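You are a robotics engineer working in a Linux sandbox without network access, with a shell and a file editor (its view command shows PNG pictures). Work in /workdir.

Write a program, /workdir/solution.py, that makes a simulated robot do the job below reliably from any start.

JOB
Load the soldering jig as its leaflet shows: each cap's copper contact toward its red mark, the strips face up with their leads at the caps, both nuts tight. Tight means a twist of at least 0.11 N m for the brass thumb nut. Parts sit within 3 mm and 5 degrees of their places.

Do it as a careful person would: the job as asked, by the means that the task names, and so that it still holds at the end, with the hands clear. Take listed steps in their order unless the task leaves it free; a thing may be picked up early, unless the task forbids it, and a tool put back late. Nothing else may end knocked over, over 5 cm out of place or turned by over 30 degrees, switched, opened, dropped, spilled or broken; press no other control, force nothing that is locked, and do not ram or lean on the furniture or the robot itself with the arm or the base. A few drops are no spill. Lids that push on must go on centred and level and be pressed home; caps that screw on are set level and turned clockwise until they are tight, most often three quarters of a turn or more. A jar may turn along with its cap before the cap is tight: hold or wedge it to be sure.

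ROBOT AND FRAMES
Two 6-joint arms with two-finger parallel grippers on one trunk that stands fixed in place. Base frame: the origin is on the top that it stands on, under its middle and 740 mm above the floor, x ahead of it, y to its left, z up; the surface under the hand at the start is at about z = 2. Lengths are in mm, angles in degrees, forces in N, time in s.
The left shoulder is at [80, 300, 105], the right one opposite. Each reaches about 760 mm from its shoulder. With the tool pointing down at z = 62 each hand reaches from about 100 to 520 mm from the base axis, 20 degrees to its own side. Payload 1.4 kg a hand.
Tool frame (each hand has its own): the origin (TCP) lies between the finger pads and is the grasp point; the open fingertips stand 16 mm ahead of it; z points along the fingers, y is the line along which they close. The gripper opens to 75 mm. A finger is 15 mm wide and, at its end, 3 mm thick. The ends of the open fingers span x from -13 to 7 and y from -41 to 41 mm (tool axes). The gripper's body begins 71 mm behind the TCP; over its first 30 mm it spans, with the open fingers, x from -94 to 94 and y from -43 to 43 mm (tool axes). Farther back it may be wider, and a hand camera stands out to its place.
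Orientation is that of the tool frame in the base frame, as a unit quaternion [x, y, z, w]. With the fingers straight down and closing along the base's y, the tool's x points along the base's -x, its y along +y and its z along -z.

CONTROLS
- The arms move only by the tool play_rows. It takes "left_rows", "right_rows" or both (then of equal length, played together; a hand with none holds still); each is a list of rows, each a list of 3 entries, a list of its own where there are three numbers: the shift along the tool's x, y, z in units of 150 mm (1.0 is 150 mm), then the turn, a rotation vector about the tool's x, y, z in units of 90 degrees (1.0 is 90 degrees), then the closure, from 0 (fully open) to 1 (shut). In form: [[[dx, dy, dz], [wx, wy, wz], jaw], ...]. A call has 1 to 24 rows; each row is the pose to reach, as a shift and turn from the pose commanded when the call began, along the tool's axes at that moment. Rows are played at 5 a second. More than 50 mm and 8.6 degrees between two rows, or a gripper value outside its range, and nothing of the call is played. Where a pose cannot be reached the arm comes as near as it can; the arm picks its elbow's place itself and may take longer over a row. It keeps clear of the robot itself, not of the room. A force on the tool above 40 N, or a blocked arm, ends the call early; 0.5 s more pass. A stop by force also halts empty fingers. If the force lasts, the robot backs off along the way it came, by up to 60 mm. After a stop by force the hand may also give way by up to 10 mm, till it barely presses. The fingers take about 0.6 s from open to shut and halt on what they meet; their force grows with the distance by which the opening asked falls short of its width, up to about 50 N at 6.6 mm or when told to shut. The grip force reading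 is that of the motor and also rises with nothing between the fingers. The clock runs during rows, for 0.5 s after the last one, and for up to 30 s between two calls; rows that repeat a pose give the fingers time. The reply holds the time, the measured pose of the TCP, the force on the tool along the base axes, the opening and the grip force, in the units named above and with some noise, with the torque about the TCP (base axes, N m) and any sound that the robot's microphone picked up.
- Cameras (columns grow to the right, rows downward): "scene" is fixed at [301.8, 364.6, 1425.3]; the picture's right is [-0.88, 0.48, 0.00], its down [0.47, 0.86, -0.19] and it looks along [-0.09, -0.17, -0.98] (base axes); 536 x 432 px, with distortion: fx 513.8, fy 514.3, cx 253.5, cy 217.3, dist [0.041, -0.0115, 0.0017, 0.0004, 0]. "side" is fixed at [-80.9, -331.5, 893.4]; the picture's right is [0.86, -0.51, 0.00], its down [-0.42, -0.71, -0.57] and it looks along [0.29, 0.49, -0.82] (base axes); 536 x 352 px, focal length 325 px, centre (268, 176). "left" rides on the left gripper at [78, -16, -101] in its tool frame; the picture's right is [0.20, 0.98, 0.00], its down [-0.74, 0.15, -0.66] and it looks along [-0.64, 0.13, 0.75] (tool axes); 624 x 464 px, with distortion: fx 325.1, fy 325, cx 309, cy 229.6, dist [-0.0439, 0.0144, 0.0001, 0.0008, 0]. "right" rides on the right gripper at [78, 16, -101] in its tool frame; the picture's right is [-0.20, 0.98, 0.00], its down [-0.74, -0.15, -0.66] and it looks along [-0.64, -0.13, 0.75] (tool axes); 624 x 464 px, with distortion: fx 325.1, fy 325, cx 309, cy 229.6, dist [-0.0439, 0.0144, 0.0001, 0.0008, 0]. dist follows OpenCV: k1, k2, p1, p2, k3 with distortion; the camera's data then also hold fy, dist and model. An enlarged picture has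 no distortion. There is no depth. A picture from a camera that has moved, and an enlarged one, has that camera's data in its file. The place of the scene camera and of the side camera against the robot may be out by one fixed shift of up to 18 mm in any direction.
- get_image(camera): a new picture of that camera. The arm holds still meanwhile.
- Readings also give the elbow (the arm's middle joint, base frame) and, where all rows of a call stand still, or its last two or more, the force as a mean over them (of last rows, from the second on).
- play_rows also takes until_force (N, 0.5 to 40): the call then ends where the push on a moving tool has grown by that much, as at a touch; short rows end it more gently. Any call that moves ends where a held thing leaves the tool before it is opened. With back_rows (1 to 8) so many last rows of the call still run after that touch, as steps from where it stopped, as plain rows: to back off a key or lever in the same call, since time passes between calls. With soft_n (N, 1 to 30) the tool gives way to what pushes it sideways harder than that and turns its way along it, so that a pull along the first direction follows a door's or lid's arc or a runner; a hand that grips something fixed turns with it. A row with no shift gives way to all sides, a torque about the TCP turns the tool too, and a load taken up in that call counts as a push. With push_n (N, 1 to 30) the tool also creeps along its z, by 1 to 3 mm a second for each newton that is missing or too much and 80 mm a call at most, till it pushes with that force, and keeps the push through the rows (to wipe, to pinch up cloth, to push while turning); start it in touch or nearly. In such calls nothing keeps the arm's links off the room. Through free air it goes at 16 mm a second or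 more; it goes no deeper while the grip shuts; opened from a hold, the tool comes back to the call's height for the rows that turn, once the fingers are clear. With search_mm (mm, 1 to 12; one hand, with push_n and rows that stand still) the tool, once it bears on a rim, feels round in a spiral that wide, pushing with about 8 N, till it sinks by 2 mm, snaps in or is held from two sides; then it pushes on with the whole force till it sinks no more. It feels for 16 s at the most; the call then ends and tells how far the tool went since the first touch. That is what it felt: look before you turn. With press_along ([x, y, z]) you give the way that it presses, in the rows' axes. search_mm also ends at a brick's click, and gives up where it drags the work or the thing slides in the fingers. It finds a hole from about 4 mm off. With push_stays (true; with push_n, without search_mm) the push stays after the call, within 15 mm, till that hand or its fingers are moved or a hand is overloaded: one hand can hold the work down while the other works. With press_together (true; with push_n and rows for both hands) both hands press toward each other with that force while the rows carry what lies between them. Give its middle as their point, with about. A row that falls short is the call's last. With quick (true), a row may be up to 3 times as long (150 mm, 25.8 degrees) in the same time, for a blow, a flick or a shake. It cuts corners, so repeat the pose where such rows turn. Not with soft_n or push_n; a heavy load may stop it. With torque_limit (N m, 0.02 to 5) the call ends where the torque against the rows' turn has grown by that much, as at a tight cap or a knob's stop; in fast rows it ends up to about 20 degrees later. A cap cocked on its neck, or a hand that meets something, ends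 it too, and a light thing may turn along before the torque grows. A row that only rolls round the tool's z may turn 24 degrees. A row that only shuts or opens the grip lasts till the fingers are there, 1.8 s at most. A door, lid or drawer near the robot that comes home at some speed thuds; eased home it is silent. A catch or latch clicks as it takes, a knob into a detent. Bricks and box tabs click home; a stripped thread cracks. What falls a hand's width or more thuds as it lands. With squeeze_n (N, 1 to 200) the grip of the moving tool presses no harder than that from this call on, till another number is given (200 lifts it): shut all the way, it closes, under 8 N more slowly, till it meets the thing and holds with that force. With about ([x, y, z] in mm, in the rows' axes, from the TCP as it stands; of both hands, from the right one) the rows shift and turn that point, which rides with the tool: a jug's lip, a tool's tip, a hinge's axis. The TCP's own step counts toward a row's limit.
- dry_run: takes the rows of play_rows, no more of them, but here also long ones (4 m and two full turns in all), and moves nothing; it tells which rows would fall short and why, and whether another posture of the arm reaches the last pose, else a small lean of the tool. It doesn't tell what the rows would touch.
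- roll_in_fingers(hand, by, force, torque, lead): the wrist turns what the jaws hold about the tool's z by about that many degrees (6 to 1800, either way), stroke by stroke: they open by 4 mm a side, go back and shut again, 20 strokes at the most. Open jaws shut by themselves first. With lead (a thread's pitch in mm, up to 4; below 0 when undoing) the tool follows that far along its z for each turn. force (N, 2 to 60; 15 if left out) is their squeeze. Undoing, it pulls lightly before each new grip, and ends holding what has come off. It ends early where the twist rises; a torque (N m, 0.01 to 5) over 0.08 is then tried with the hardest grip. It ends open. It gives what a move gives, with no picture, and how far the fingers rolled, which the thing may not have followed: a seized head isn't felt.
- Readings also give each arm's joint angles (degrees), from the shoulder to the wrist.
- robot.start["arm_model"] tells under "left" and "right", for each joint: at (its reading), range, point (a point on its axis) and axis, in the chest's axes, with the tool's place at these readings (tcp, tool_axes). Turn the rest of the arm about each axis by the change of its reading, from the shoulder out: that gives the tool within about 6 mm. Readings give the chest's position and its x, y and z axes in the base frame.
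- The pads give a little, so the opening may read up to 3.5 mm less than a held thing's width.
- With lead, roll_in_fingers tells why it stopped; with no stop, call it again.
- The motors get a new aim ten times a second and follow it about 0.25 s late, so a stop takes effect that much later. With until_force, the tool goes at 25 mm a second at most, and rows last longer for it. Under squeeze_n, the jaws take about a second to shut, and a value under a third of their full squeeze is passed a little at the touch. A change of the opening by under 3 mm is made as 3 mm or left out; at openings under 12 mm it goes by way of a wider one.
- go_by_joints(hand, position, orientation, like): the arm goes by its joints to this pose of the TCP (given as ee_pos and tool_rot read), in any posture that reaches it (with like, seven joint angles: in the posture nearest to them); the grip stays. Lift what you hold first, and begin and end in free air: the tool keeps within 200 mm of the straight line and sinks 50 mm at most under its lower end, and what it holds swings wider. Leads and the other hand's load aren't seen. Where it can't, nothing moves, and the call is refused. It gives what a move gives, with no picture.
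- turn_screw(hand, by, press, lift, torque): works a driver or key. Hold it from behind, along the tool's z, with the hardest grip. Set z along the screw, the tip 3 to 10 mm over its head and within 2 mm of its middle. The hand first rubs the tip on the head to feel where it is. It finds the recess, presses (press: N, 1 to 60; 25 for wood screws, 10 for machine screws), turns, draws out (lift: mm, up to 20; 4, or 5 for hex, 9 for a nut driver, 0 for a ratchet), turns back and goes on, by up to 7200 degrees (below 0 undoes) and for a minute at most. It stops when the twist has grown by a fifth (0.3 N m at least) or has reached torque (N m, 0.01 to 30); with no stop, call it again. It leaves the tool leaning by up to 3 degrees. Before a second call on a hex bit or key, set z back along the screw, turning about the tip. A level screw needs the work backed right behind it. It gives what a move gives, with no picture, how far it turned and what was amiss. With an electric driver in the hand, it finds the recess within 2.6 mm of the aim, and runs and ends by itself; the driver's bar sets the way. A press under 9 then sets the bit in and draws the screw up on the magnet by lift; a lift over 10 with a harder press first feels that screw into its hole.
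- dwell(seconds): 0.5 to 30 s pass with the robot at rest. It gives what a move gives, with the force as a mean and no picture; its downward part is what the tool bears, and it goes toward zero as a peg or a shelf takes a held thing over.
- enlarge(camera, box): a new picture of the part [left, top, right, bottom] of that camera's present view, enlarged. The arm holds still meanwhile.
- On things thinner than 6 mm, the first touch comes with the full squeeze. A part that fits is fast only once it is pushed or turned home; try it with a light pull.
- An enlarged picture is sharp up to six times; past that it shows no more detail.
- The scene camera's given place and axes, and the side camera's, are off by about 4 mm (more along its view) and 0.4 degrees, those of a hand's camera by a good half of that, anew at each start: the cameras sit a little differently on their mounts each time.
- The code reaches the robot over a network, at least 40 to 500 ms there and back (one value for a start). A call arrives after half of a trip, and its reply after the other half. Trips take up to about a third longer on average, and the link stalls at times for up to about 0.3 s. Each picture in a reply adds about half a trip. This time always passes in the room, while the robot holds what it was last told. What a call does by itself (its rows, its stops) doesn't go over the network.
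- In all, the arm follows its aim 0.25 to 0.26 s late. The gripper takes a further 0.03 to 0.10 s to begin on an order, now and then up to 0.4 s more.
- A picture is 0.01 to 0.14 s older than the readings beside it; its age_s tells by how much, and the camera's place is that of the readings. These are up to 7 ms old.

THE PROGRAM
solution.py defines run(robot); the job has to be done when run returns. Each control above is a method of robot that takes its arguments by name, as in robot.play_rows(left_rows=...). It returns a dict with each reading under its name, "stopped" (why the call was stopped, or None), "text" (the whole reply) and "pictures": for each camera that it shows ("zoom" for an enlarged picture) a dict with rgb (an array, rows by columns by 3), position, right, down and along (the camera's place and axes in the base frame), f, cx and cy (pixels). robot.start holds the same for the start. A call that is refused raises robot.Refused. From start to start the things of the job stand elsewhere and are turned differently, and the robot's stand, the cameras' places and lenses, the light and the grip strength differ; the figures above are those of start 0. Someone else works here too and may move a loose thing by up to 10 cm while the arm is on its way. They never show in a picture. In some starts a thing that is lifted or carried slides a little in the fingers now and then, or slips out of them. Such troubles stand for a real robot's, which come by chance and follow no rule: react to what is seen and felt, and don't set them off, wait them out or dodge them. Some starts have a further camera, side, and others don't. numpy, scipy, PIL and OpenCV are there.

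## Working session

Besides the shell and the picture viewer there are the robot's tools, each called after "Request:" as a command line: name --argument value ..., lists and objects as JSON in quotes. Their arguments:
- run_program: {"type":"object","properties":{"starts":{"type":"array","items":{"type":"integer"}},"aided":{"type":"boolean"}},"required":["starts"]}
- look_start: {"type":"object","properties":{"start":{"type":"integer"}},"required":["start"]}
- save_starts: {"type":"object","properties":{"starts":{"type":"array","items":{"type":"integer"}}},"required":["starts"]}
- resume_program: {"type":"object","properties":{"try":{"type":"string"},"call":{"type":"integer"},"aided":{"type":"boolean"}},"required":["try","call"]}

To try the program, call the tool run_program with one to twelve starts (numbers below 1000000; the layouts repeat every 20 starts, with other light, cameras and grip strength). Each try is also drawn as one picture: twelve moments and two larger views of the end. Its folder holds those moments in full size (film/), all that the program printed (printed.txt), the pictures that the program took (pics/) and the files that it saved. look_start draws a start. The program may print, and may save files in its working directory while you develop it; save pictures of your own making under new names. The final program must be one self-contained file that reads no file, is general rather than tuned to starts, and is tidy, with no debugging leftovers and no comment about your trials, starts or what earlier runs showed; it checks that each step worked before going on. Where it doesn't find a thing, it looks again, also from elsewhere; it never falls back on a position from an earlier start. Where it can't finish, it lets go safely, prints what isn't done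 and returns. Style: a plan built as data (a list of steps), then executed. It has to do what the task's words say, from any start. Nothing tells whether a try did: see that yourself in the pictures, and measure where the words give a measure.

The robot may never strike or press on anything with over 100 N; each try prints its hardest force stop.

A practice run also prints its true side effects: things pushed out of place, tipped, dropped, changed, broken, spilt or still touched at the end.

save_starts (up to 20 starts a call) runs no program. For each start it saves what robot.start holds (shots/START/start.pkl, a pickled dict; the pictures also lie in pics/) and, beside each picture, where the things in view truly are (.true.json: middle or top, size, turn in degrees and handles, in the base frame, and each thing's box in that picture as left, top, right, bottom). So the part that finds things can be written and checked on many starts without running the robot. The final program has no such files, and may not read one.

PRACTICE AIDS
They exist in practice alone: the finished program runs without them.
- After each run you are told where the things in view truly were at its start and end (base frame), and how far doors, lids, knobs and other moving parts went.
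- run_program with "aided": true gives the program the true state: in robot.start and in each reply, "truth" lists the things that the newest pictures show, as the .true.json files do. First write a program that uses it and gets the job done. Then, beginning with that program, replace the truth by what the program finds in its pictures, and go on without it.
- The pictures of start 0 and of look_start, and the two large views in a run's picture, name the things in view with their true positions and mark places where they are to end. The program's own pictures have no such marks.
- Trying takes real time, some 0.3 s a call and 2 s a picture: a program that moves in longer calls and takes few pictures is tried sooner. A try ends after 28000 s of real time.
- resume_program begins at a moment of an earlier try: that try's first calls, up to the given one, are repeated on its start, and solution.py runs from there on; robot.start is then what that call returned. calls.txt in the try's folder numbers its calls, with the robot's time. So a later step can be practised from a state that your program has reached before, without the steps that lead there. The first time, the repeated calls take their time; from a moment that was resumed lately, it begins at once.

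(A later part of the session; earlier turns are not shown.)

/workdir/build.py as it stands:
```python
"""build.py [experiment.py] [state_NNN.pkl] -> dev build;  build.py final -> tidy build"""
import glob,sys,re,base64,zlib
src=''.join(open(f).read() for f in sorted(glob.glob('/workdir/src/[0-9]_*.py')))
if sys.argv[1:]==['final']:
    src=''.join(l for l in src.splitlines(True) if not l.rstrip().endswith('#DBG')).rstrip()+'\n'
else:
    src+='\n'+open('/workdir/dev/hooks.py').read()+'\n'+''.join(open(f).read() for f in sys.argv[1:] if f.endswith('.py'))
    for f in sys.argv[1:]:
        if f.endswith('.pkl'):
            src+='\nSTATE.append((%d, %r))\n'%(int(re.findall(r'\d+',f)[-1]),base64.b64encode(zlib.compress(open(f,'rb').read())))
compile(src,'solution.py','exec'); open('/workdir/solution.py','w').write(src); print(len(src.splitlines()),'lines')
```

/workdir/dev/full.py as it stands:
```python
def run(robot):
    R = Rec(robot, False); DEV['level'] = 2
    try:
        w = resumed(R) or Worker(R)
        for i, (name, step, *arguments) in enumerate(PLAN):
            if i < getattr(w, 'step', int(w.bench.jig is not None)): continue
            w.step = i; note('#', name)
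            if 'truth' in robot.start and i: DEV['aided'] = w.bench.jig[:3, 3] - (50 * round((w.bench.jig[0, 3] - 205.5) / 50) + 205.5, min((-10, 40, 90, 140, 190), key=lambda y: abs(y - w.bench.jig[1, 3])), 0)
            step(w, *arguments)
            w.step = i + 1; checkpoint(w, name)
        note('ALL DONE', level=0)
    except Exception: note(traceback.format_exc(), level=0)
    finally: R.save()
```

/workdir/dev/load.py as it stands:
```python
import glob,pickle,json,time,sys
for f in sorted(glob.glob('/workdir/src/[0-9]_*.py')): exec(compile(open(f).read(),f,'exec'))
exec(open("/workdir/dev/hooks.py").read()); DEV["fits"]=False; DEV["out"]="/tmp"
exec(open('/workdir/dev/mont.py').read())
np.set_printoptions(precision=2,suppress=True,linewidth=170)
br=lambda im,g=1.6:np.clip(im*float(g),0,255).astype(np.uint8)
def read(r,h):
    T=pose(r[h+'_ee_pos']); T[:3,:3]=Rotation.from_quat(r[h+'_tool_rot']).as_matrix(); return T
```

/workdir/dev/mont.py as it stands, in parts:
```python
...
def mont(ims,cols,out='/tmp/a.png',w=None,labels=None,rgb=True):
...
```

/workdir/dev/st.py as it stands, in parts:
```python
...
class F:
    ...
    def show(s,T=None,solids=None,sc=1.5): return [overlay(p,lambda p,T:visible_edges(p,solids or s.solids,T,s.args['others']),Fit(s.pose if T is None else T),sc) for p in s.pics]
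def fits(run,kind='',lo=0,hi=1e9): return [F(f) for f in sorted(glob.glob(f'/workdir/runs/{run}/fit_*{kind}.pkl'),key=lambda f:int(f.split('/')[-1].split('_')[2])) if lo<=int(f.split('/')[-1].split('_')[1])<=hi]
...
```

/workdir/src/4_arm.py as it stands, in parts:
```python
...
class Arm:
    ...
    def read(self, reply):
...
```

```bash
cd /workdir && awk -F'[][ ]+' '{n=$2+0; if(n>=577 && n<=730) print}' runs/052_start100/notes.txt | grep -v "settle\|learnt\|route\|inspected\|brass\|collar\|spotted nut\|spotted upturned nut" | cut -c1-200 | head -70
```

```text
[578  711] # lay the pressure bar on its studs
[594  721]   spotted pressure bar 0.88 228 [ -57.6  -159.96    1.76] 1.53 0.0 
[594  721]     holes []
[594  721]   spotted pressure bar on its side 1.0 239 [ -57.07 -175.21    1.49] -178.43 0.0 
[594  721]     holes []
[594  722] move pressure bar on its side None left 2.26 [ -57.07 -175.21    1.49] 0.0 to [ 45.36 320.     7.4 ] 14 [0. 0.]
[600  731]     looked pressure bar on its side [ 0.24 -4.57 -1.07] [ 0.18 -0.28  0.07] 0.9 185
[602  733]     looked pressure bar on its side [ 0.01 -4.94 -0.24] [ 0.25 -0.09  0.08] 0.91 199
[607  739]     at grasp [-1.73 -0.25 -0.44] [-0.09 -0.25  0.13] [-0.13  0.43  1.45]
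[608  741]     gripped 13.9 50.2 [-1.71 -0.79 -0.36] [ 0.07 -0.25  0.13]
[617  773]       down 1.5 -3.09 [ 0.23 -1.84 -0.75]
[618  775]       down 3.0 -2.99 [-0.25  0.61 -0.92]
[619  776]       down 4.5 -1.92 [-1.15  1.75  0.48]
[620  779]       down 6.0 -0.79 [-0.97 -0.05  2.34]
[623  783] == checkpoint 623 pressure bar
[641  798]   spotted pressure bar 1.0 244 [ 32.63 316.23   2.41] -0.25 0.0 
[641  798]     holes [np.float64(0.25), np.float64(0.0)]
[641  798] move pressure bar 0 left 1.9 [ 32.63 316.23   2.41] 0.0 to [54.  -0.  26.6] 14 [0. 0.]
[646  803]     looked pressure bar [-0.45  5.89 -1.25] [-0.16  0.32  0.09] 1.0 216
[648  805]     looked pressure bar [-0.41  7.35 -0.18] [-0.21  0.1   0.05] 1.0 232
[651  808]     at grasp [-0.06  0.55  0.24] [ 0.04 -0.16 -0.11] [-0.25 -0.13  1.31]
[652  810]     gripped 13.5 50.4 [-0.23  0.11  0.52] [ 0.12 -0.07 -0.2 ]
[657  820]     jig seen [0.17 0.29 0.62] [0.05 0.24 0.14] 0.91 893
[658  821]     holes [np.float64(4.0), np.float64(3.25)]
[658  821]     held [-3.74 -0.   -1.16] [ 0.31 -0.91  0.02] 0.86 117
[664  836]       down 1.5 -0.0 [-0.53  0.84 -0.79]
[665  837]       down 3.0 0.1 [0.01 0.11 0.17]
[666  838]       down 4.5 -0.37 [-0.28  0.27  0.18]
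[667  840]       down 6.0 -0.1 [ 0.38 -0.66 -0.43]
[668  841]       down 7.5 -0.11 [ 0.03 -0.33 -0.16]
[669  843]       down 9.0 -0.15 [-0.38  0.15 -0.16]
[670  844]       down 10.5 0.92 [-1.37  0.98 -0.69]
[671  845]     jig seen [-0.98 -0.87 -0.3 ] [ 0.01  0.02 -0.22] 0.93 850
[672  846]     holes [np.float64(-0.5), np.float64(-0.25)]
[672  846]     held [ 0.24 -0.06 -0.54] [ 0.11  0.14 -0.08] 0.8 110
[672  846]     engaged [-0.76 -0.08 24.63] [-0.21 -0.34 -0.03] [-1.37  0.98 -0.69] 
[674  850]       down 1.2 0.72 [-0.88  0.33 -0.23]
[675  852]       down 2.4 -0.54 [-0.65  0.22  0.97]
[676  854]       down 3.6 0.56 [-0.51  0.55  2.79]
[677  857]       down 4.8 1.36 [-0.07 -0.89  6.51]
[677  857]     landed [1.56 0.81 0.09] [-0.07 -0.89  6.51] 
[679  859] == checkpoint 679 pressure bar
[697  875] == checkpoint 697 lay the pressure bar on its studs
[697  875] # put the nuts on the studs
[713  887] move nut 0 left 0.44 [ 161.86 -181.42    1.96] 0.0 to [ 54.  135.   46.2] 25.4 [0. 0.]
[719  897]     looked nut [-1.41  1.24 -0.19] [-0.01 -0.03 -9.44] 1.0 46
[722  899]     looked nut [ 1.13  0.65 -0.48] [-0.01  0.04  0.06] 0.83 91
[725  903]     at grasp [-1.62  1.51  1.02] [-0.14  0.05 -0.04] [ 1.68 -2.02  0.77]
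[726  905]     gripped 24.4 23.4 [-1.21  2.15  0.24] [-0.18 -0.12 -0.05]
[730  915]     jig seen [-0.05  0.27 -0.24] [-0.36 -0.04  0.06] 0.87 659
```

```bash
cd /workdir && python3 build.py dev/full.py && rm -rf src_old12 && cp -r src src_old12
```

```text
2403 lines
```

Request:
run_program --starts '[108,109,110,111,112,113,114,115,116,117,118,119]'

```text
start 108: the program ran to its end; ended at 2120 s after 1054 calls; force stops 0; side effects: none; picture: runs/053_start108/film.png
truly, at the start (base frame, mm): blue switch cap middle [190.0, 440.0, 8.0], turned -150.0 degrees; short led strip middle [259.0, -114.0, 27.0], turned 180.0 degrees; blue switch cap middle [236.0, 514.0, 8.0], turned 150.0 degrees; short led strip middle [259.0, -145.0, 27.0], turned 180.0 degrees; blue switch cap middle [270.0, 438.0, 8.0], turned 170.0 degrees; short led strip middle [259.0, -176.0, 27.0], turned 180.0 degrees; blue switch cap middle [371.0, 442.0, 8.0], turned -75.0 degrees; short led strip middle [259.0, -207.0, 27.0], turned 180.0 degrees; blue switch cap middle [526.0, 436.0, 8.0], turned -106.0 degrees; short led strip middle [259.0, -238.0, 27.0], turned 180.0 degrees; keeper plate middle [310.0, 353.0, 13.0], turned -3.0 degrees; pressure bar middle [315.0, -58.0, 9.0], turned 0.0 degrees; brass thumb nut middle [409.0, -123.0, 9.0], turned -120.0 degrees; brass thumb nut middle [591.0, -219.0, 9.0], turned 164.0 degrees; scrap tray middle [265.0, -420.0, 16.0], turned -87.0 degrees; jig leaflet middle [579.0, 128.0, 135.0], turned -89.0 degrees
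truly, at the end (base frame, mm): blue switch cap middle [205.0, 36.0, 20.0], turned 180.0 degrees; short led strip middle [297.0, 244.0, 28.0], turned 180.0 degrees; blue switch cap middle [205.0, 140.0, 20.0], turned 180.0 degrees; short led strip middle [296.0, 192.0, 28.0], turned 180.0 degrees; blue switch cap middle [205.0, 192.0, 20.0], turned -180.0 degrees; short led strip middle [296.0, 140.0, 28.0], turned 180.0 degrees; blue switch cap middle [205.0, 88.0, 20.0], turned 180.0 degrees; short led strip middle [297.0, 36.0, 28.0], turned -180.0 degrees; blue switch cap middle [205.0, 244.0, 20.0], turned 180.0 degrees; short led strip middle [297.0, 88.0, 28.0], turned -180.0 degrees; keeper plate middle [198.0, 140.0, 28.0], turned -90.0 degrees; pressure bar middle [259.0, 140.0, 34.0], turned -90.0 degrees; brass thumb nut middle [259.0, 275.0, 47.0], turned 50.0 degrees; brass thumb nut middle [259.0, 5.0, 47.0], turned -110.0 degrees
Trying again: the left arm stopped: stopped in row 19 (left hand): the held thing left the tool; the commanded pose is now the measured one
[153  419] TROUBLE cap the left arm stopped: stopped in row 19 (left hand): the held thing left the tool; the commanded pose is now the measured one
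[1054 2445] ALL DONE

start 109: the program ran to its end; ended at 1955 s after 991 calls; force stops 0; side effects: none; picture: runs/053_start109/film.png
truly, at the start (base frame, mm): blue switch cap middle [252.0, 458.0, 8.0], turned -154.0 degrees; short led strip middle [309.0, -114.0, 27.0], turned 180.0 degrees; blue switch cap middle [306.0, 535.0, 8.0], turned -119.0 degrees; short led strip middle [309.0, -145.0, 27.0], turned 180.0 degrees; blue switch cap middle [349.0, 467.0, 8.0], turned 172.0 degrees; short led strip middle [309.0, -176.0, 27.0], turned 180.0 degrees; blue switch cap middle [480.0, 519.0, 8.0], turned 94.0 degrees; short led strip middle [309.0, -207.0, 27.0], turned 180.0 degrees; blue switch cap middle [453.0, 439.0, 8.0], turned -71.0 degrees; short led strip middle [309.0, -238.0, 27.0], turned 180.0 degrees; keeper plate middle [366.0, 356.0, 13.0], turned 4.0 degrees; pressure bar middle [371.0, -40.0, 9.0], turned 6.0 degrees; brass thumb nut middle [436.0, -201.0, 9.0], turned -8.0 degrees; brass thumb nut middle [497.0, -239.0, 9.0], turned 16.0 degrees; scrap tray middle [315.0, -420.0, 16.0], turned -87.0 degrees; reflector middle [325.0, -580.0, 144.0], turned -90.0 degrees
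truly, at the end (base frame, mm): blue switch cap middle [255.0, 36.0, 20.0], turned -180.0 degrees; short led strip middle [346.0, 244.0, 28.0], turned 180.0 degrees; blue switch cap middle [255.0, 88.0, 20.0], turned 180.0 degrees; short led strip middle [347.0, 192.0, 28.0], turned 180.0 degrees; blue switch cap middle [255.0, 140.0, 20.0], turned 180.0 degrees; short led strip middle [347.0, 140.0, 28.0], turned 180.0 degrees; blue switch cap middle [255.0, 244.0, 20.0], turned 179.0 degrees; short led strip middle [347.0, 88.0, 28.0], turned -180.0 degrees; blue switch cap middle [255.0, 192.0, 20.0], turned 179.0 degrees; short led strip middle [347.0, 36.0, 28.0], turned -180.0 degrees; keeper plate middle [248.0, 139.0, 28.0], turned -90.0 degrees; pressure bar middle [310.0, 140.0, 34.0], turned -90.0 degrees; brass thumb nut middle [309.0, 275.0, 47.0], turned -81.0 degrees; brass thumb nut middle [309.0, 5.0, 47.0], turned 21.0 degrees
[991 2318] ALL DONE

start 110: the program ran to its end; ended at 2137 s after 1034 calls; force stops 0; side effects: none; picture: runs/053_start110/film.png
truly, at the start (base frame, mm): blue switch cap middle [240.0, 390.0, 8.0], turned -150.0 degrees; short led strip middle [309.0, -164.0, 27.0], turned 180.0 degrees; blue switch cap middle [238.0, 503.0, 8.0], turned 99.0 degrees; short led strip middle [309.0, -195.0, 27.0], turned 180.0 degrees; blue switch cap middle [305.0, 385.0, 8.0], turned 179.0 degrees; short led strip middle [309.0, -226.0, 27.0], turned 180.0 degrees; blue switch cap middle [324.0, 451.0, 8.0], turned -124.0 degrees; short led strip middle [309.0, -257.0, 27.0], turned 180.0 degrees; blue switch cap middle [512.0, 395.0, 8.0], turned -62.0 degrees; short led strip middle [309.0, -288.0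, 27.0], turned 180.0 degrees; keeper plate middle [371.0, 300.0, 13.0], turned 1.0 degrees; pressure bar middle [470.0, 59.0, 9.0], turned 88.0 degrees; brass thumb nut middle [456.0, -178.0, 9.0], turned -73.0 degrees; brass thumb nut middle [522.0, -197.0, 9.0], turned -69.0 degrees; scrap tray middle [315.0, -470.0, 16.0], turned -87.0 degrees; jig leaflet middle [634.0, 90.0, 135.0], turned -90.0 degrees
truly, at the end (base frame, mm): blue switch cap middle [255.0, 38.0, 20.0], turned 180.0 degrees; short led strip middle [346.0, 142.0, 28.0], turned 180.0 degrees; blue switch cap middle [255.0, 194.0, 20.0], turned -179.0 degrees; short led strip middle [347.0, 38.0, 28.0], turned -180.0 degrees; blue switch cap middle [255.0, -14.0, 20.0], turned 180.0 degrees; short led strip middle [347.0, 194.0, 28.0], turned -180.0 degrees; blue switch cap middle [255.0, 90.0, 20.0], turned 180.0 degrees; short led strip middle [346.0, -14.0, 28.0], turned 180.0 degrees; blue switch cap middle [255.0, 142.0, 20.0], turned -180.0 degrees; short led strip middle [346.0, 90.0, 28.0], turned 180.0 degrees; keeper plate middle [249.0, 90.0, 28.0], turned -90.0 degrees; pressure bar middle [310.0, 90.0, 34.0], turned 90.0 degrees; brass thumb nut middle [309.0, 225.0, 47.0], turned 173.0 degrees; brass thumb nut middle [309.0, -45.0, 47.0], turned 85.0 degrees
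Trying again: the cap is not where it was
[170  534] TROUBLE cap the cap is not where it was
[1034 2499] ALL DONE

start 111: the program ran to its end; ended at 2101 s after 1000 calls; force stops 0; side effects: none; picture: runs/053_start111/film.png
truly, at the start (base frame, mm): blue switch cap middle [256.0, 280.0, 8.0], turned 42.0 degrees; short led strip middle [309.0, -264.0, 27.0], turned 180.0 degrees; blue switch cap middle [257.0, 356.0, 8.0], turned 108.0 degrees; short led strip middle [309.0, -295.0, 27.0], turned 180.0 degrees; blue switch cap middle [333.0, 295.0, 8.0], turned 29.0 degrees; short led strip middle [309.0, -326.0, 27.0], turned 180.0 degrees; blue switch cap middle [327.0, 386.0, 8.0], turned 67.0 degrees; short led strip middle [309.0, -357.0, 27.0], turned 180.0 degrees; blue switch cap middle [563.0, 265.0, 8.0], turned -157.0 degrees; short led strip middle [309.0, -388.0, 27.0], turned 180.0 degrees; keeper plate middle [362.0, 194.0, 13.0], turned -4.0 degrees; pressure bar middle [363.0, -199.0, 9.0], turned 0.0 degrees; brass thumb nut middle [447.0, -288.0, 9.0], turned 63.0 degrees; brass thumb nut middle [498.0, -352.0, 9.0], turned 111.0 degrees; scrap tray middle [315.0, -570.0, 16.0], turned -87.0 degrees; jig leaflet middle [633.0, -72.0, 135.0], turned -90.0 degrees
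truly, at the end (base frame, mm): blue switch cap middle [255.0, 42.0, 20.0], turned 180.0 degrees; short led strip middle [347.0, 42.0, 28.0], turned -180.0 degrees; blue switch cap middle [255.0, -62.0, 20.0], turned 180.0 degrees; short led strip middle [347.0, -62.0, 28.0], turned -180.0 degrees; blue switch cap middle [255.0, -114.0, 20.0], turned 179.0 degrees; short led strip middle [346.0, 94.0, 28.0], turned 180.0 degrees; blue switch cap middle [255.0, 94.0, 20.0], turned 179.0 degrees; short led strip middle [347.0, -114.0, 28.0], turned -180.0 degrees; blue switch cap middle [255.0, -10.0, 20.0], turned -179.0 degrees; short led strip middle [346.0, -10.0, 28.0], turned -180.0 degrees; keeper plate middle [248.0, -10.0, 28.0], turned -90.0 degrees; pressure bar middle [310.0, -10.0, 34.0], turned 90.0 degrees; brass thumb nut middle [309.0, 125.0, 47.0], turned 128.0 degrees; brass thumb nut middle [309.0, -145.0, 47.0], turned -137.0 degrees
[1000 2552] ALL DONE

start 112: the program ran to its end; ended at 2300 s after 1081 calls; force stops 0; side effects: none; picture: runs/053_start112/film.png
truly, at the start (base frame, mm): blue switch cap middle [235.0, 391.0, 8.0], turned -125.0 degrees; short led strip middle [309.0, -164.0, 27.0], turned 180.0 degrees; blue switch cap middle [239.0, 508.0, 8.0], turned 102.0 degrees; short led strip middle [309.0, -195.0, 27.0], turned 180.0 degrees; blue switch cap middle [309.0, 429.0, 8.0], turned 175.0 degrees; short led strip middle [309.0, -226.0, 27.0], turned 180.0 degrees; blue switch cap middle [499.0, 416.0, 8.0], turned -66.0 degrees; short led strip middle [309.0, -257.0, 27.0], turned 180.0 degrees; blue switch cap middle [418.0, 413.0, 8.0], turned -127.0 degrees; short led strip middle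 [309.0, -288.0, 27.0], turned 180.0 degrees; keeper plate middle [357.0, 295.0, 13.0], turned 1.0 degrees; pressure bar middle [360.0, -99.0, 9.0], turned 173.0 degrees; brass thumb nut middle [473.0, -185.0, 9.0], turned 175.0 degrees; brass thumb nut middle [562.0, -183.0, 9.0], turned -6.0 degrees; scrap tray middle [315.0, -470.0, 16.0], turned -87.0 degrees; jig leaflet middle [638.0, 112.0, 135.0], turned -90.0 degrees
truly, at the end (base frame, mm): blue switch cap middle [255.0, 38.0, 20.0], turned 180.0 degrees; short led strip middle [346.0, 142.0, 28.0], turned -180.0 degrees; blue switch cap middle [255.0, 194.0, 20.0], turned -180.0 degrees; short led strip middle [347.0, 38.0, 28.0], turned -180.0 degrees; blue switch cap middle [255.0, 90.0, 20.0], turned 180.0 degrees; short led strip middle [347.0, 194.0, 28.0], turned -180.0 degrees; blue switch cap middle [255.0, 142.0, 20.0], turned -180.0 degrees; short led strip middle [346.0, 90.0, 28.0], turned 180.0 degrees; blue switch cap middle [255.0, -14.0, 20.0], turned -180.0 degrees; short led strip middle [347.0, -14.0, 28.0], turned 180.0 degrees; keeper plate middle [248.0, 89.0, 28.0], turned -90.0 degrees; pressure bar middle [310.0, 89.0, 34.0], turned 90.0 degrees; brass thumb nut middle [309.0, 225.0, 47.0], turned 78.0 degrees; brass thumb nut middle [309.0, -45.0, 47.0], turned 67.0 degrees
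Trying again: the right arm stopped: stopped in row 4 (right hand): the held thing left the tool; the commanded pose is now the measured one
[765 1643] TROUBLE nut the right arm stopped: stopped in row 4 (right hand): the held thing left the tool; the commanded pose is now the measured one
[1081 2580] ALL DONE

start 113: the program ran to its end; ended at 1715 s after 869 calls; force stops 0; side effects: none; picture: runs/053_start113/film.png
truly, at the start (base frame, mm): blue switch cap middle [145.0, 449.0, 8.0], turned -107.0 degrees; short led strip middle [259.0, -114.0, 27.0], turned 180.0 degrees; blue switch cap middle [161.0, 570.0, 8.0], turned -152.0 degrees; short led strip middle [259.0, -145.0, 27.0], turned 180.0 degrees; blue switch cap middle [279.0, 461.0, 8.0], turned -128.0 degrees; short led strip middle [259.0, -176.0, 27.0], turned 180.0 degrees; blue switch cap middle [467.0, 425.0, 8.0], turned 68.0 degrees; short led strip middle [259.0, -207.0, 27.0], turned 180.0 degrees; blue switch cap middle [392.0, 436.0, 8.0], turned 138.0 degrees; short led strip middle [259.0, -238.0, 27.0], turned 180.0 degrees; keeper plate middle [317.0, 341.0, 13.0], turned -3.0 degrees; pressure bar middle [430.0, 101.0, 9.0], turned 96.0 degrees; brass thumb nut middle [346.0, -35.0, 9.0], turned 72.0 degrees; brass thumb nut middle [409.0, -105.0, 9.0], turned 36.0 degrees; scrap tray middle [265.0, -420.0, 16.0], turned -87.0 degrees; jig leaflet middle [584.0, 129.0, 135.0], turned -91.0 degrees
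truly, at the end (base frame, mm): blue switch cap middle [205.0, 88.0, 20.0], turned -180.0 degrees; short led strip middle [297.0, 244.0, 28.0], turned 180.0 degrees; blue switch cap middle [205.0, 192.0, 20.0], turned 180.0 degrees; short led strip middle [296.0, 192.0, 28.0], turned -180.0 degrees; blue switch cap middle [205.0, 36.0, 20.0], turned 180.0 degrees; short led strip middle [297.0, 140.0, 28.0], turned -180.0 degrees; blue switch cap middle [205.0, 244.0, 20.0], turned 180.0 degrees; short led strip middle [297.0, 88.0, 28.0], turned -180.0 degrees; blue switch cap middle [205.0, 140.0, 20.0], turned 180.0 degrees; short led strip middle [297.0, 36.0, 28.0], turned 180.0 degrees; keeper plate middle [198.0, 140.0, 28.0], turned -90.0 degrees; pressure bar middle [260.0, 139.0, 34.0], turned 90.0 degrees; brass thumb nut middle [259.0, 275.0, 47.0], turned -105.0 degrees; brass thumb nut middle [259.0, 5.0, 47.0], turned 72.0 degrees
[869 2115] ALL DONE

start 114: the program ran to its end; ended at 1911 s after 1010 calls; force stops 0; side effects: none; picture: runs/053_start114/film.png
truly, at the start (base frame, mm): blue switch cap middle [398.0, 327.0, 8.0], turned 65.0 degrees; short led strip middle [309.0, -214.0, 27.0], turned 180.0 degrees; blue switch cap middle [226.0, 352.0, 8.0], turned 16.0 degrees; short led strip middle [309.0, -245.0, 27.0], turned 180.0 degrees; blue switch cap middle [299.0, 351.0, 8.0], turned 147.0 degrees; short led strip middle [309.0, -276.0, 27.0], turned 180.0 degrees; blue switch cap middle [303.0, 442.0, 8.0], turned 13.0 degrees; short led strip middle [309.0, -307.0, 27.0], turned 180.0 degrees; blue switch cap middle [557.0, 353.0, 8.0], turned 54.0 degrees; short led strip middle [309.0, -338.0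, 27.0], turned 180.0 degrees; keeper plate middle [361.0, 240.0, 13.0], turned 4.0 degrees; pressure bar middle [313.0, -390.0, 9.0], turned 17.0 degrees; brass thumb nut middle [464.0, -207.0, 9.0], turned -74.0 degrees; brass thumb nut middle [577.0, -212.0, 9.0], turned 138.0 degrees; scrap tray middle [315.0, -520.0, 16.0], turned -87.0 degrees; jig leaflet middle [630.0, 56.0, 135.0], turned -89.0 degrees
truly, at the end (base frame, mm): blue switch cap middle [255.0, 92.0, 20.0], turned 180.0 degrees; short led strip middle [347.0, 144.0, 28.0], turned 180.0 degrees; blue switch cap middle [255.0, -12.0, 20.0], turned 179.0 degrees; short led strip middle [346.0, -12.0, 28.0], turned -180.0 degrees; blue switch cap middle [255.0, 40.0, 20.0], turned -180.0 degrees; short led strip middle [346.0, 92.0, 28.0], turned -180.0 degrees; blue switch cap middle [255.0, -64.0, 20.0], turned -180.0 degrees; short led strip middle [347.0, 40.0, 28.0], turned 180.0 degrees; blue switch cap middle [255.0, 144.0, 20.0], turned -180.0 degrees; short led strip middle [347.0, -64.0, 28.0], turned -180.0 degrees; keeper plate middle [249.0, 40.0, 28.0], turned -90.0 degrees; pressure bar middle [310.0, 40.0, 34.0], turned 90.0 degrees; brass thumb nut middle [309.0, 175.0, 47.0], turned -138.0 degrees; brass thumb nut middle [309.0, -95.0, 47.0], turned -133.0 degrees
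Trying again: the nut is not where it was
[721 1512] TROUBLE nut the nut is not where it was
[1010 2305] ALL DONE

start 115: the program ran to its end; ended at 2113 s after 1197 calls; force stops 0; side effects: none; picture: runs/053_start115/film.png
truly, at the start (base frame, mm): blue switch cap middle [245.0, 446.0, 8.0], turned -152.0 degrees; short led strip middle [309.0, -114.0, 27.0], turned 180.0 degrees; blue switch cap middle [229.0, 531.0, 8.0], turned -80.0 degrees; short led strip middle [309.0, -145.0, 27.0], turned 180.0 degrees; blue switch cap middle [330.0, 468.0, 8.0], turned -174.0 degrees; short led strip middle [309.0, -176.0, 27.0], turned 180.0 degrees; blue switch cap middle [474.0, 478.0, 8.0], turned -9.0 degrees; short led strip middle [309.0, -207.0, 27.0], turned 180.0 degrees; blue switch cap middle [397.0, 427.0, 8.0], turned -147.0 degrees; short led strip middle [309.0, -238.0, 27.0], turned 180.0 degrees; keeper plate middle [365.0, 355.0, 13.0], turned 0.0 degrees; pressure bar middle [366.0, -44.0, 9.0], turned 1.0 degrees; brass thumb nut middle [572.0, -117.0, 9.0], turned 11.0 degrees; brass thumb nut middle [453.0, -210.0, 9.0], turned 157.0 degrees; scrap tray middle [315.0, -420.0, 16.0], turned -87.0 degrees; jig leaflet middle [631.0, 151.0, 135.0], turned -91.0 degrees
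truly, at the end (base frame, mm): blue switch cap middle [255.0, 36.0, 20.0], turned 180.0 degrees; short led strip middle [346.0, 244.0, 28.0], turned 180.0 degrees; blue switch cap middle [255.0, 140.0, 20.0], turned 180.0 degrees; short led strip middle [346.0, 192.0, 28.0], turned -180.0 degrees; blue switch cap middle [255.0, 192.0, 20.0], turned 180.0 degrees; short led strip middle [346.0, 140.0, 28.0], turned -180.0 degrees; blue switch cap middle [255.0, 244.0, 20.0], turned 180.0 degrees; short led strip middle [347.0, 36.0, 28.0], turned 180.0 degrees; blue switch cap middle [255.0, 88.0, 20.0], turned -180.0 degrees; short led strip middle [346.0, 88.0, 28.0], turned -180.0 degrees; keeper plate middle [248.0, 139.0, 28.0], turned -90.0 degrees; pressure bar middle [310.0, 140.0, 34.0], turned -90.0 degrees; brass thumb nut middle [309.0, 5.0, 47.0], turned -11.0 degrees; brass thumb nut middle [309.0, 275.0, 47.0], turned 95.0 degrees
Trying again: the right arm stopped: stopped in row 7 (right hand): the held thing left the tool; the commanded pose is now the measured one
[429  956] TROUBLE strip the right arm stopped: stopped in row 7 (right hand): the held thing left the tool; the commanded pose is now the measured one
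[1197 2560] ALL DONE

start 116: the program ran to its end; ended at 1888 s after 996 calls; force stops 0; side effects: none; picture: runs/053_start116/film.png
truly, at the start (base frame, mm): blue switch cap middle [249.0, 392.0, 8.0], turned -147.0 degrees; short led strip middle [309.0, -164.0, 27.0], turned 180.0 degrees; blue switch cap middle [230.0, 513.0, 8.0], turned 7.0 degrees; short led strip middle [309.0, -195.0, 27.0], turned 180.0 degrees; blue switch cap middle [323.0, 400.0, 8.0], turned 168.0 degrees; short led strip middle [309.0, -226.0, 27.0], turned 180.0 degrees; blue switch cap middle [422.0, 477.0, 8.0], turned -145.0 degrees; short led strip middle [309.0, -257.0, 27.0], turned 180.0 degrees; blue switch cap middle [466.0, 388.0, 8.0], turned 128.0 degrees; short led strip middle [309.0, -288.0, 27.0], turned 180.0 degrees; keeper plate middle [365.0, 305.0, 13.0], turned 0.0 degrees; pressure bar middle [363.0, -117.0, 9.0], turned -5.0 degrees; brass thumb nut middle [502.0, -200.0, 9.0], turned -45.0 degrees; brass thumb nut middle [569.0, -212.0, 9.0], turned 41.0 degrees; scrap tray middle [315.0, -470.0, 16.0], turned -87.0 degrees; jig leaflet middle [631.0, 84.0, 135.0], turned -92.0 degrees
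truly, at the end (base frame, mm): blue switch cap middle [255.0, 38.0, 20.0], turned 180.0 degrees; short led strip middle [346.0, 194.0, 28.0], turned -180.0 degrees; blue switch cap middle [255.0, 90.0, 20.0], turned -180.0 degrees; short led strip middle [346.0, 38.0, 28.0], turned 180.0 degrees; blue switch cap middle [255.0, 142.0, 20.0], turned -179.0 degrees; short led strip middle [346.0, 142.0, 28.0], turned 180.0 degrees; blue switch cap middle [255.0, -14.0, 20.0], turned 179.0 degrees; short led strip middle [347.0, -14.0, 28.0], turned 180.0 degrees; blue switch cap middle [255.0, 194.0, 20.0], turned -180.0 degrees; short led strip middle [346.0, 90.0, 28.0], turned -180.0 degrees; keeper plate middle [248.0, 90.0, 28.0], turned -90.0 degrees; pressure bar middle [310.0, 89.0, 34.0], turned 90.0 degrees; brass thumb nut middle [309.0, 225.0, 47.0], turned -16.0 degrees; brass thumb nut middle [309.0, -45.0, 47.0], turned -59.0 degrees
Trying again: the left arm stopped: stopped in row 4 (left hand): the held thing left the tool; the commanded pose is now the measured one
[279  692] TROUBLE keeper plate the left arm stopped: stopped in row 4 (left hand): the held thing left the tool; the commanded pose is now the measured one
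[996 2284] ALL DONE

start 117: the program ran to its end; ended at 1855 s after 1016 calls; force stops 0; side effects: none; picture: runs/053_start117/film.png
truly, at the start (base frame, mm): blue switch cap middle [251.0, 391.0, 8.0], turned -156.0 degrees; short led strip middle [309.0, -164.0, 27.0], turned 180.0 degrees; blue switch cap middle [244.0, 461.0, 8.0], turned 140.0 degrees; short led strip middle [309.0, -195.0, 27.0], turned 180.0 degrees; blue switch cap middle [321.0, 412.0, 8.0], turned 174.0 degrees; short led strip middle [309.0, -226.0, 27.0], turned 180.0 degrees; blue switch cap middle [480.0, 436.0, 8.0], turned 75.0 degrees; short led strip middle [309.0, -257.0, 27.0], turned 180.0 degrees; blue switch cap middle [401.0, 382.0, 8.0], turned 123.0 degrees; short led strip middle [309.0, -288.0, 27.0], turned 180.0 degrees; keeper plate middle [286.0, 283.0, 13.0], turned 3.0 degrees; pressure bar middle [502.0, -45.0, 9.0], turned -89.0 degrees; brass thumb nut middle [378.0, -124.0, 9.0], turned 99.0 degrees; brass thumb nut middle [481.0, -234.0, 9.0], turned -79.0 degrees; scrap tray middle [315.0, -470.0, 16.0], turned -87.0 degrees; jig leaflet middle [626.0, 98.0, 135.0], turned -89.0 degrees
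truly, at the end (base frame, mm): blue switch cap middle [255.0, -14.0, 20.0], turned 180.0 degrees; short led strip middle [346.0, 90.0, 28.0], turned -180.0 degrees; blue switch cap middle [255.0, 142.0, 20.0], turned 180.0 degrees; short led strip middle [347.0, -14.0, 28.0], turned -180.0 degrees; blue switch cap middle [255.0, 38.0, 20.0], turned 180.0 degrees; short led strip middle [347.0, 194.0, 28.0], turned 180.0 degrees; blue switch cap middle [255.0, 194.0, 20.0], turned -180.0 degrees; short led strip middle [347.0, 38.0, 28.0], turned -180.0 degrees; blue switch cap middle [255.0, 90.0, 20.0], turned 180.0 degrees; short led strip middle [346.0, 142.0, 28.0], turned 180.0 degrees; keeper plate middle [248.0, 91.0, 28.0], turned -90.0 degrees; pressure bar middle [310.0, 90.0, 34.0], turned 90.0 degrees; brass thumb nut middle [309.0, -45.0, 47.0], turned 122.0 degrees; brass thumb nut middle [309.0, 225.0, 47.0], turned 175.0 degrees
Trying again: the fingers do not hold the strip
[399  851] TROUBLE strip the fingers do not hold the strip
[1016 2192] ALL DONE

start 118: the program ran to its end; ended at 2103 s after 1075 calls; force stops 0; side effects: none; picture: runs/053_start118/film.png
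truly, at the start (base frame, mm): blue switch cap middle [248.0, 293.0, 8.0], turned -148.0 degrees; short led strip middle [309.0, -264.0, 27.0], turned 180.0 degrees; blue switch cap middle [273.0, 361.0, 8.0], turned -2.0 degrees; short led strip middle [309.0, -295.0, 27.0], turned 180.0 degrees; blue switch cap middle [341.0, 332.0, 8.0], turned 79.0 degrees; short led strip middle [309.0, -326.0, 27.0], turned 180.0 degrees; blue switch cap middle [434.0, 413.0, 8.0], turned -25.0 degrees; short led strip middle [309.0, -357.0, 27.0], turned 180.0 degrees; blue switch cap middle [516.0, 290.0, 8.0], turned 150.0 degrees; short led strip middle [309.0, -388.0, 27.0], turned 180.0 degrees; keeper plate middle [365.0, 205.0, 13.0], turned 0.0 degrees; pressure bar middle [364.0, -204.0, 9.0], turned -3.0 degrees; brass thumb nut middle [482.0, -251.0, 9.0], turned -85.0 degrees; brass thumb nut middle [484.0, -382.0, 9.0], turned 70.0 degrees; scrap tray middle [315.0, -570.0, 16.0], turned -87.0 degrees; carton of jig spares middle [580.0, 580.0, 50.0], turned -87.0 degrees
truly, at the end (base frame, mm): blue switch cap middle [255.0, -114.0, 20.0], turned 180.0 degrees; short led strip middle [346.0, 94.0, 28.0], turned -180.0 degrees; blue switch cap middle [255.0, -10.0, 20.0], turned 180.0 degrees; short led strip middle [347.0, -10.0, 28.0], turned -180.0 degrees; blue switch cap middle [255.0, -62.0, 20.0], turned 179.0 degrees; short led strip middle [347.0, 42.0, 28.0], turned -180.0 degrees; blue switch cap middle [255.0, 42.0, 20.0], turned 179.0 degrees; short led strip middle [347.0, -62.0, 28.0], turned -180.0 degrees; blue switch cap middle [255.0, 94.0, 20.0], turned -180.0 degrees; short led strip middle [347.0, -114.0, 28.0], turned 180.0 degrees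; keeper plate middle [248.0, -9.0, 28.0], turned -90.0 degrees; pressure bar middle [309.0, -10.0, 34.0], turned 90.0 degrees; brass thumb nut middle [309.0, 125.0, 47.0], turned 55.0 degrees; brass thumb nut middle [309.0, -145.0, 47.0], turned 30.0 degrees
Trying again: the cap did not go into its place
[194  553] TROUBLE cap the cap did not go into its place
[1075 2498] ALL DONE

start 119: the program ran to its end; ended at 2038 s after 1001 calls; force stops 0; side effects: none; picture: runs/053_start119/film.png
truly, at the start (base frame, mm): blue switch cap middle [240.0, 340.0, 8.0], turned -150.0 degrees; short led strip middle [310.0, -214.0, 27.0], turned 180.0 degrees; short led strip middle [310.0, -245.0, 27.0], turned 180.0 degrees; blue switch cap middle [320.0, 365.0, 8.0], turned -170.0 degrees; short led strip middle [310.0, -276.0, 27.0], turned 180.0 degrees; blue switch cap middle [400.0, 358.0, 8.0], turned -78.0 degrees; short led strip middle [310.0, -307.0, 27.0], turned 180.0 degrees; blue switch cap middle [495.0, 346.0, 8.0], turned -9.0 degrees; short led strip middle [310.0, -338.0, 27.0], turned 180.0 degrees; keeper plate middle [311.0, 248.0, 13.0], turned 180.0 degrees; pressure bar middle [365.0, -158.0, 9.0], turned 0.0 degrees; brass thumb nut middle [438.0, -250.0, 9.0], turned 121.0 degrees; brass thumb nut middle [505.0, -252.0, 9.0], turned -139.0 degrees; scrap tray middle [315.0, -520.0, 16.0], turned -87.0 degrees; jig leaflet middle [634.0, 40.0, 135.0], turned -90.0 degrees; carton of jig spares middle [580.0, 630.0, 50.0], turned -87.0 degrees
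truly, at the end (base frame, mm): blue switch cap middle [255.0, -64.0, 20.0], turned -180.0 degrees; short led strip middle [346.0, 92.0, 28.0], turned -180.0 degrees; blue switch cap middle [255.0, 144.0, 20.0], turned 179.0 degrees; short led strip middle [346.0, -12.0, 28.0], turned -180.0 degrees; blue switch cap middle [255.0, -12.0, 20.0], turned 179.0 degrees; short led strip middle [347.0, 144.0, 28.0], turned 180.0 degrees; blue switch cap middle [255.0, 92.0, 20.0], turned 180.0 degrees; short led strip middle [347.0, -64.0, 28.0], turned 180.0 degrees; blue switch cap middle [255.0, 40.0, 20.0], turned 180.0 degrees; short led strip middle [347.0, 40.0, 28.0], turned 180.0 degrees; keeper plate middle [248.0, 40.0, 28.0], turned -90.0 degrees; pressure bar middle [310.0, 40.0, 34.0], turned 90.0 degrees; brass thumb nut middle [309.0, 175.0, 47.0], turned -99.0 degrees; brass thumb nut middle [309.0, -95.0, 47.0], turned 153.0 degrees
Trying again: the nut is not where it was
[706 1531] TROUBLE nut the nut is not where it was
[1001 2387] ALL DONE
```

```bash
cd /workdir; f(){ awk -F'[][ ]+' -v a=$2 -v b=$3 '{n=$2+0; if(n>=a && n<=b) print}' runs/053_start$1/notes.txt | grep -v "  down \|learnt\|inspected\|brass\|collar\|spotted nut\|spotted upturned nut\|route\|settle\|holes\|plain" | cut -c1-170; echo; }; f 117 372 404 | head -16; f 118 115 200 | grep -v "jig seen" | tail -26; f 115 425 720 | grep "move\|TROUBLE\|entered\|spotted strip\|spotted upt" | head -40
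```

```text
[374  792]     jig seen [0.08 1.03 0.54] [0.08 0.1  0.15] 0.89 375
[375  794]     held [ 1.41 -0.08  1.53] [ 0.05  0.39 -0.04] 0.99 216
[380  807]     rim [-0.75 -0.81  2.11] [ 0.09  0.27 -0.02] [ 1.5  -0.36  9.78]
[383  825]     entered [0. 1. 0.] 14 [ 0.84  1.46 -1.62] [ 0.3   0.   -0.02] [ 0.48 -0.58  3.62] 
[385  828] == checkpoint 385 strip
[385  828] move strip 1 left 5.5 [  67.67 -253.82   24.09] 0.0 to [105.  52.  25.] 10.4 [-0.5  0. ]
[388  833]     looked strip [1.02 0.84 0.26] [ 0.05 -0.15  0.36] 0.87 177
[391  836]     looked strip [1.18 0.07 1.01] [ 0.04 -0.42  0.04] 0.96 556
[398  849]     at grasp [-0.15 -1.41  0.03] [ 0.33 -0.13 -0.21] [ 2.18 -6.24  0.38]
[399  851]     gripped 0.0 30.9 [-3.78 -4.88 -3.43] [ 1.27 -0.75 -0.67]
[399  851] TROUBLE strip the fingers do not hold the strip
[403  859] == checkpoint 403 strip

[119  358]     entered [ 0. -1.  0.] 8 [-0.29 -0.83  1.15] [-0.27 -0.42 -0.25] [-1.42 -0.84  6.29] 
[123  364]     held [ 0.04  0.02 -0.13] [ 0.31  0.03 -0.03] 0.77 175
[129  378]     rim [0.67 1.2  0.86] [ 0.28 -0.51 -0.03] [-0.55 -2.05  6.12]
[132  392]     entered [ 0. -1.  0.] 8 [ 0.69 -0.75  0.95] [ 0.11 -0.51 -0.4 ] [-0.93 -2.17  6.9 ] 
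[136  399]     held [ 0.54 -0.26 -0.86] [-0.03  0.09 -0.16] 0.8 183
[145  418]     rim [1.51 0.77 0.29] [ 0.13 -0.92  0.  ] [-0.92 -0.82  6.29]
[150  437]     entered [ 0. -1.  0.] 8 [ 0.85 -2.79  1.28] [-0.23 -0.8  -0.62] [-0.45  0.17  5.61] 
[154  444]     held [ 0.27 -0.06 -0.6 ] [ 0.14 -0.59 -0.05] 0.74 168
[160  458]     rim [0.52 0.33 1.04] [ 0.07 -0.34 -0.  ] [-0.3  -2.2   5.32]
[163  470]     entered [ 0. -1.  0.] 8 [-0.16 -1.41  0.73] [-0.   -0.23 -0.25] [-0.65  1.44  4.67] 
[167  476]     held [ 0.63 -0.13 -0.89] [-0.05  0.17 -0.19] 0.79 181
[174  495]     rim [0.99 0.92 0.93] [ 0.23 -0.5   0.04] [-0.5  -2.77  6.23]
[177  511]     entered [ 0. -1.  0.] 8 [-0.   -1.22  1.34] [-0.16 -0.27 -0.36] [-0.76 -1.55  6.06] 
[181  516]     held [ 0.5  -0.13 -0.78] [ 0.11 -0.14  0.07] 0.77 176
[189  532]     rim [0.25 0.47 0.15] [ 0.12 -0.54  0.02] [-1.2  -0.7   6.15]
[193  551]     entered [ 0. -1.  0.] 8 [0.25 0.27 1.17] [ 0.12 -0.43  0.02] [-1.16  2.26  4.39] 
[194  553] TROUBLE cap the cap did not go into its place

[429  956] TROUBLE strip the right arm stopped: stopped in row 7 (right hand): the held thing left the tool; the commanded pose is now the measured one
[449  983]   spotted strip 0.92 204 [  67.45 -377.54   23.93] -0.12 0.0 
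[450  984]   spotted strip 0.39 82 [ 22.56 -55.58  25.24] 90.36 2.58 
[451  985]   spotted strip 0.46 101 [ 355.28 -207.5     1.92] 162.38 0.0 
[452  986]   spotted strip 0.46 108 [22.2  22.58 29.05] 90.11 0.0 
[453  988]   spotted strip 0.42 94 [360.51 221.04   1.96] 2.15 0.0 
[454  990]   spotted upturned strip 0.18 32 [ 139.22 -271.27   18.67] -170.42 12.35 
[455  991]   spotted upturned strip 0.38 66 [ 223.12 -263.5     2.11] -171.66 0.0 
[456  992]   spotted upturned strip 0.52 92 [  78.64 -277.06   24.15] -171.91 0.0 
[457  993]   spotted upturned strip 0.27 45 [  83.53 -505.17    2.  ] 179.1 0.0 
[458  996]   spotted upturned strip 0.2 34 [ 139.32 -271.18   18.72] -171.0 11.79 
[459  997]   spotted upturned strip 0.41 70 [ 223.11 -263.48    2.07] -171.55 0.0 
[460  998]   spotted upturned strip 0.52 91 [  78.86 -277.01   24.1 ] -171.81 0.0 
[460  998] move strip 3 right 2.12 [  67.45 -377.54   23.93] 0.0 to [105. -52.  25.] 10.4 [-0.26  0.  ]
[486 1052]     entered [ 0. -1. -0.] 14 [ 0.57 -1.42 -1.55] [ 0.01 -0.1  -0.1 ] [2.47 4.22 6.4 ] 
[506 1074]   spotted strip 0.44 103 [ 22.17 -51.82  28.99] 90.09 0.0 
[507 1075]   spotted strip 0.47 102 [ 355.28 -207.53    1.94] 162.39 0.0 
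[508 1076]   spotted strip 0.44 98 [360.5  221.     1.96] 2.1 0.0 
[509 1077]   spotted strip 0.46 108 [22.21 22.64 29.  ] 90.11 0.0 
[510 1079]   spotted upturned strip 0.45 78 [ 139.1  -270.45   19.  ] -175.18 12.84 
[511 1080]   spotted upturned strip 0.41 70 [ 223.12 -263.48    2.07] -171.55 0.0 
[512 1081]   spotted upturned strip 0.51 89 [  78.52 -277.06   24.11] -171.87 0.0 
[513 1082]   spotted upturned strip 0.32 53 [  39.72 -505.78    1.91] -179.59 0.0 
[514 1085]   spotted upturned strip 0.22 39 [ 139.22 -270.76   18.7 ] -172.19 11.71 
[515 1086]   spotted upturned strip 0.37 64 [ 223.12 -263.56    2.11] -171.73 0.0 
[516 1087]   spotted upturned strip 0.52 91 [  78.57 -277.07   24.15] -171.9 0.0 
[525 1101]   spotted strip 0.37 79 [287.89  28.57   2.91] 89.09 0.0 
[526 1102]   spotted strip 0.38 97 [290.04 141.78   2.2 ] 89.14 0.0 
[527 1103]   spotted strip 0.14 27 [427.3  256.86   2.24] 18.29 0.0 
[528 1105]   spotted strip 0.1 25 [338.23 230.64   1.85] 8.11 0.0 
[537 1121]   spotted strip 0.41 103 [ 282.66 -122.01    2.11] 89.45 0.0 
[538 1122]   spotted strip 0.36 70 [ 314.   -431.77    2.  ] 0.08 0.0 
[542 1128]   spotted strip 0.39 96 [ 210.01 -433.1     2.  ] 0.24 0.0 
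[543 1129]   spotted strip 0.2 49 [ 166.01 -446.44    2.  ] 0.19 0.0 
[544 1130]   spotted strip 0.39 89 [ 128.01 -433.35    2.  ] 0.23 0.0 
[545 1131]   spotted strip 0.31 72 [ 434.72 -193.92    1.99] -0.63 0.0 
[546 1132]   spotted strip 0.03 4 [ 283.86 -430.74    2.06] 18.48 0.0 
[547 1134]   spotted upturned strip 0.99 103 [ 138.93 -273.74   20.13] -176.53 13.59 
[565 1166]   spotted strip 0.42 100 [ 22.17 -51.76  29.  ] 90.09 0.0 
[566 1167]   spotted strip 0.47 103 [ 355.21 -207.55    1.99] 162.44 0.0 
```

```bash
cd /workdir && f(){ awk -F'[][ ]+' -v a=$2 -v b=$3 '{n=$2+0; if(n>=a && n<=b) print}' runs/053_start$1/notes.txt | grep -v "learnt\|inspected\|brass\|collar\|spotted nut\|spotted upturned nut\|route\|holes\|plain" | cut -c1-170; echo; }; f 117 391 400; f 118 90 119;  f 118 194 290 | grep "move\|entered\|spotted cap"; f 115 547 760 | grep "move\|TROUBLE\|entered\|spotted upturned strip 0.[6-9]\|spotted strip 0.[6-9]\|caught"
```

```text
[391  836]     looked strip [1.18 0.07 1.01] [ 0.04 -0.42  0.04] 0.96 556
[393  839]       settle [ 0.74 -1.79  1.95] [ 0.33 -0.23 -0.21]
[394  841]       settle [-1.69  2.85 -5.02] [-0.71  0.47  0.28]
[395  843]       settle [-1.07  0.79 -0.85] [-0.05  0.25  0.12]
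[396  846]       settle [-0.89  2.36 -1.93] [-0.6  -0.01  0.27]
[397  848]       settle [ 0.28 -0.4   0.7 ] [ 0.12 -0.01 -0.16]
[398  849]     at grasp [-0.15 -1.41  0.03] [ 0.33 -0.13 -0.21] [ 2.18 -6.24  0.38]
[399  851]     gripped 0.0 30.9 [-3.78 -4.88 -3.43] [ 1.27 -0.75 -0.67]
[399  851] TROUBLE strip the fingers do not hold the strip

[90  287]   spotted cap 0.91 162 [ 86.17 342.82   2.37] -100.83 0.0 
[90  288] move cap 0 left 2.11 [ 18.2  371.73   2.31] 0.0 to [   0. -104.   14.] 26 [0.26 0.  ]
[95  297]     looked cap [ 2.83 -2.8   2.02] [-0.1   0.17  0.35] 0.88 114
[98  301]     looked cap [ 0.21 -0.68  0.32] [-0.53  0.37 -0.07] 0.94 310
[100  303]       settle [0.04 0.11 0.21] [-0.04  0.17  0.01]
[101  304]     at grasp [ 0.26  0.06 -0.01] [0.07 0.28 0.03] [-0.24  0.27  1.62]
[102  306]     gripped 25.6 26.6 [0.42 0.18 1.08] [-0.04  0.05  0.01]
[107  320]     jig seen [-2.31 -0.15 -0.43] [ 0.17 -0.11 -0.08] 0.9 501
[108  322]     held [-0.33 -0.    0.01] [ 0.1  -0.73  0.26] 0.74 167
[109  325]       settle [ 0.39 -0.94  0.39] [-0.08  0.06  0.09]
[110  327]       down 1.2 0.3 [-0.07  0.18  1.19]
[111  328]       down 2.4 0.49 [-0.2  -0.28  1.51]
[112  329]       down 3.6 0.99 [-0.76 -0.31  3.65]
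[113  331]       down 4.8 1.82 [-1.5   2.25  4.25]
[114  333]       down 6.0 2.83 [-1.1  -1.83  7.43]
[114  333]     rim [0.98 1.17 0.41] [ 0.52 -0.77 -0.14] [-1.1  -1.83  7.43]
[115  337]       settle [-0.94  0.36 -1.  ] [-0.05 -0.25  0.1 ]
[116  340]       settle [ 0.18 -0.25  1.32] [-0.02 -0.04 -0.15]
[117  347]       settle [0.1  0.33 0.04] [ 0.29 -0.02  0.13]
[119  358]     entered [ 0. -1.  0.] 8 [-0.29 -0.83  1.15] [-0.27 -0.42 -0.25] [-1.42 -0.84  6.29] 

[226  604]   spotted cap 0.89 158 [ 19.3  368.69   2.22] 177.55 0.0 
[227  606]   spotted cap 0.95 180 [261.24 300.53   2.56] -29.92 0.0 
[228  609]   spotted cap 0.9 160 [ -6.8  303.24   2.38] 32.43 0.0 
[229  612]   spotted cap 0.91 162 [178.81 423.15   2.34] 154.64 0.0 
[230  614]   spotted cap 0.91 162 [ 86.14 342.85   2.29] -100.97 0.0 
[230  615] move cap 0 left 2.13 [ -6.8  303.24   2.38] 0.0 to [   0. -104.   14.] 12.6 [-0.26  0.  ]
[257  676]     entered [1. 0. 0.] 8 [ 1.49 -0.48 -0.35] [-0.3  -0.09 -0.14] [ 0.94 -3.67  7.62] 
[259  679] move cap 1 left 0.5 [ 86.14 342.85   2.29] 0.0 to [  0. -52.  14.] 26 [0. 0.]
[282  736]     entered [-0.  1.  0.] 8 [ 1.8   0.22 -1.48] [ 0.11 -0.35 -0.06] [-0.01  0.23  3.94] 
[284  738] move cap 2 left 2.1 [ 19.3  368.69   2.22] 0.0 to [ 0.  0. 14.] 12.6 [0. 0.]
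[547 1134]   spotted upturned strip 0.99 103 [ 138.93 -273.74   20.13] -176.53 13.59 
[573 1177]   spotted upturned strip 0.95 165 [ 138.99 -270.29   19.43] -175.72 14.69 
[573 1177] move upturned strip None right 2.12 [ 138.99 -270.29   19.43] 14.69 to [   0.16 -149.61  250.  ] 10.4 [-0.26  0.  ]
[598 1232]     caught 9.9 [-1.55  2.87  0.13] [-1.45  1.75 -0.21] [1.2 0.7 0.2]
[635 1296]   spotted strip 0.93 217 [101.83 -80.75  27.62] 0.15 0.0 
[635 1297] move strip 4 left 0.0 [101.83 -80.75  27.62] 0.0 to [ 105. -104.   25.] 10.4 [0. 0.]
[662 1359]     entered [-0.  1.  0.] 14 [-0.24  1.27 -0.09] [0.45 0.12 0.35] [-2.59  1.75  4.51] 
[684 1390]   spotted strip 0.95 209 [ 102.82 -104.8    25.38] 0.32 0.0 
[684 1390] move strip 4 left 0.0 [ 102.82 -104.8    25.38] 0.0 to [ 105. -104.   25.] 10.4 [0. 0.]
[711 1446]     entered [-0.  1.  0.] 14 [ 1.26  1.15 -2.09] [ 0.22 -0.35  0.16] [-1.6   1.28  1.84] 
[752 1489] move pressure bar 0 left 4.43 [ 111.22 -183.6     2.18] 0.0 to [54.   0.  26.6] 14 [-0.26  0.  ]
```

```bash
cd /workdir && cat > /tmp/w/b5.py <<'EOF'
exec(open('dev/st.py').read())
out=[]
for run,k,lo,hi in (('053_start117','STRIP',391,391),('053_start118','CAP',105,124),('053_start115','STRIP',510,510),('053_start115','STRIP',547,547)):
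    fs=fits(run,k,lo,hi); seen=set()
    for f in fs[::-1]:
        if f.n in seen: continue
        seen.add(f.n); print(run,f.f.split('/')[-1],f.share); out+=f.show(sc=1)
mont(out,4,w=500)
EOF
OPENBLAS_NUM_THREADS=1 python3 /tmp/w/b5.py
```

```text
053_start117 fit_391_318_STRIP.pkl 0.9602763385146805
053_start118 fit_123_159_CAP.pkl 0.7709251101321586
053_start118 fit_108_157_CAP.pkl 0.73568281938326
053_start115 fit_510_409_UPTURNED_STRIP.pkl 0.4482758620689655
053_start115 fit_547_445_UPTURNED_STRIP.pkl 0.9903846153846154
```

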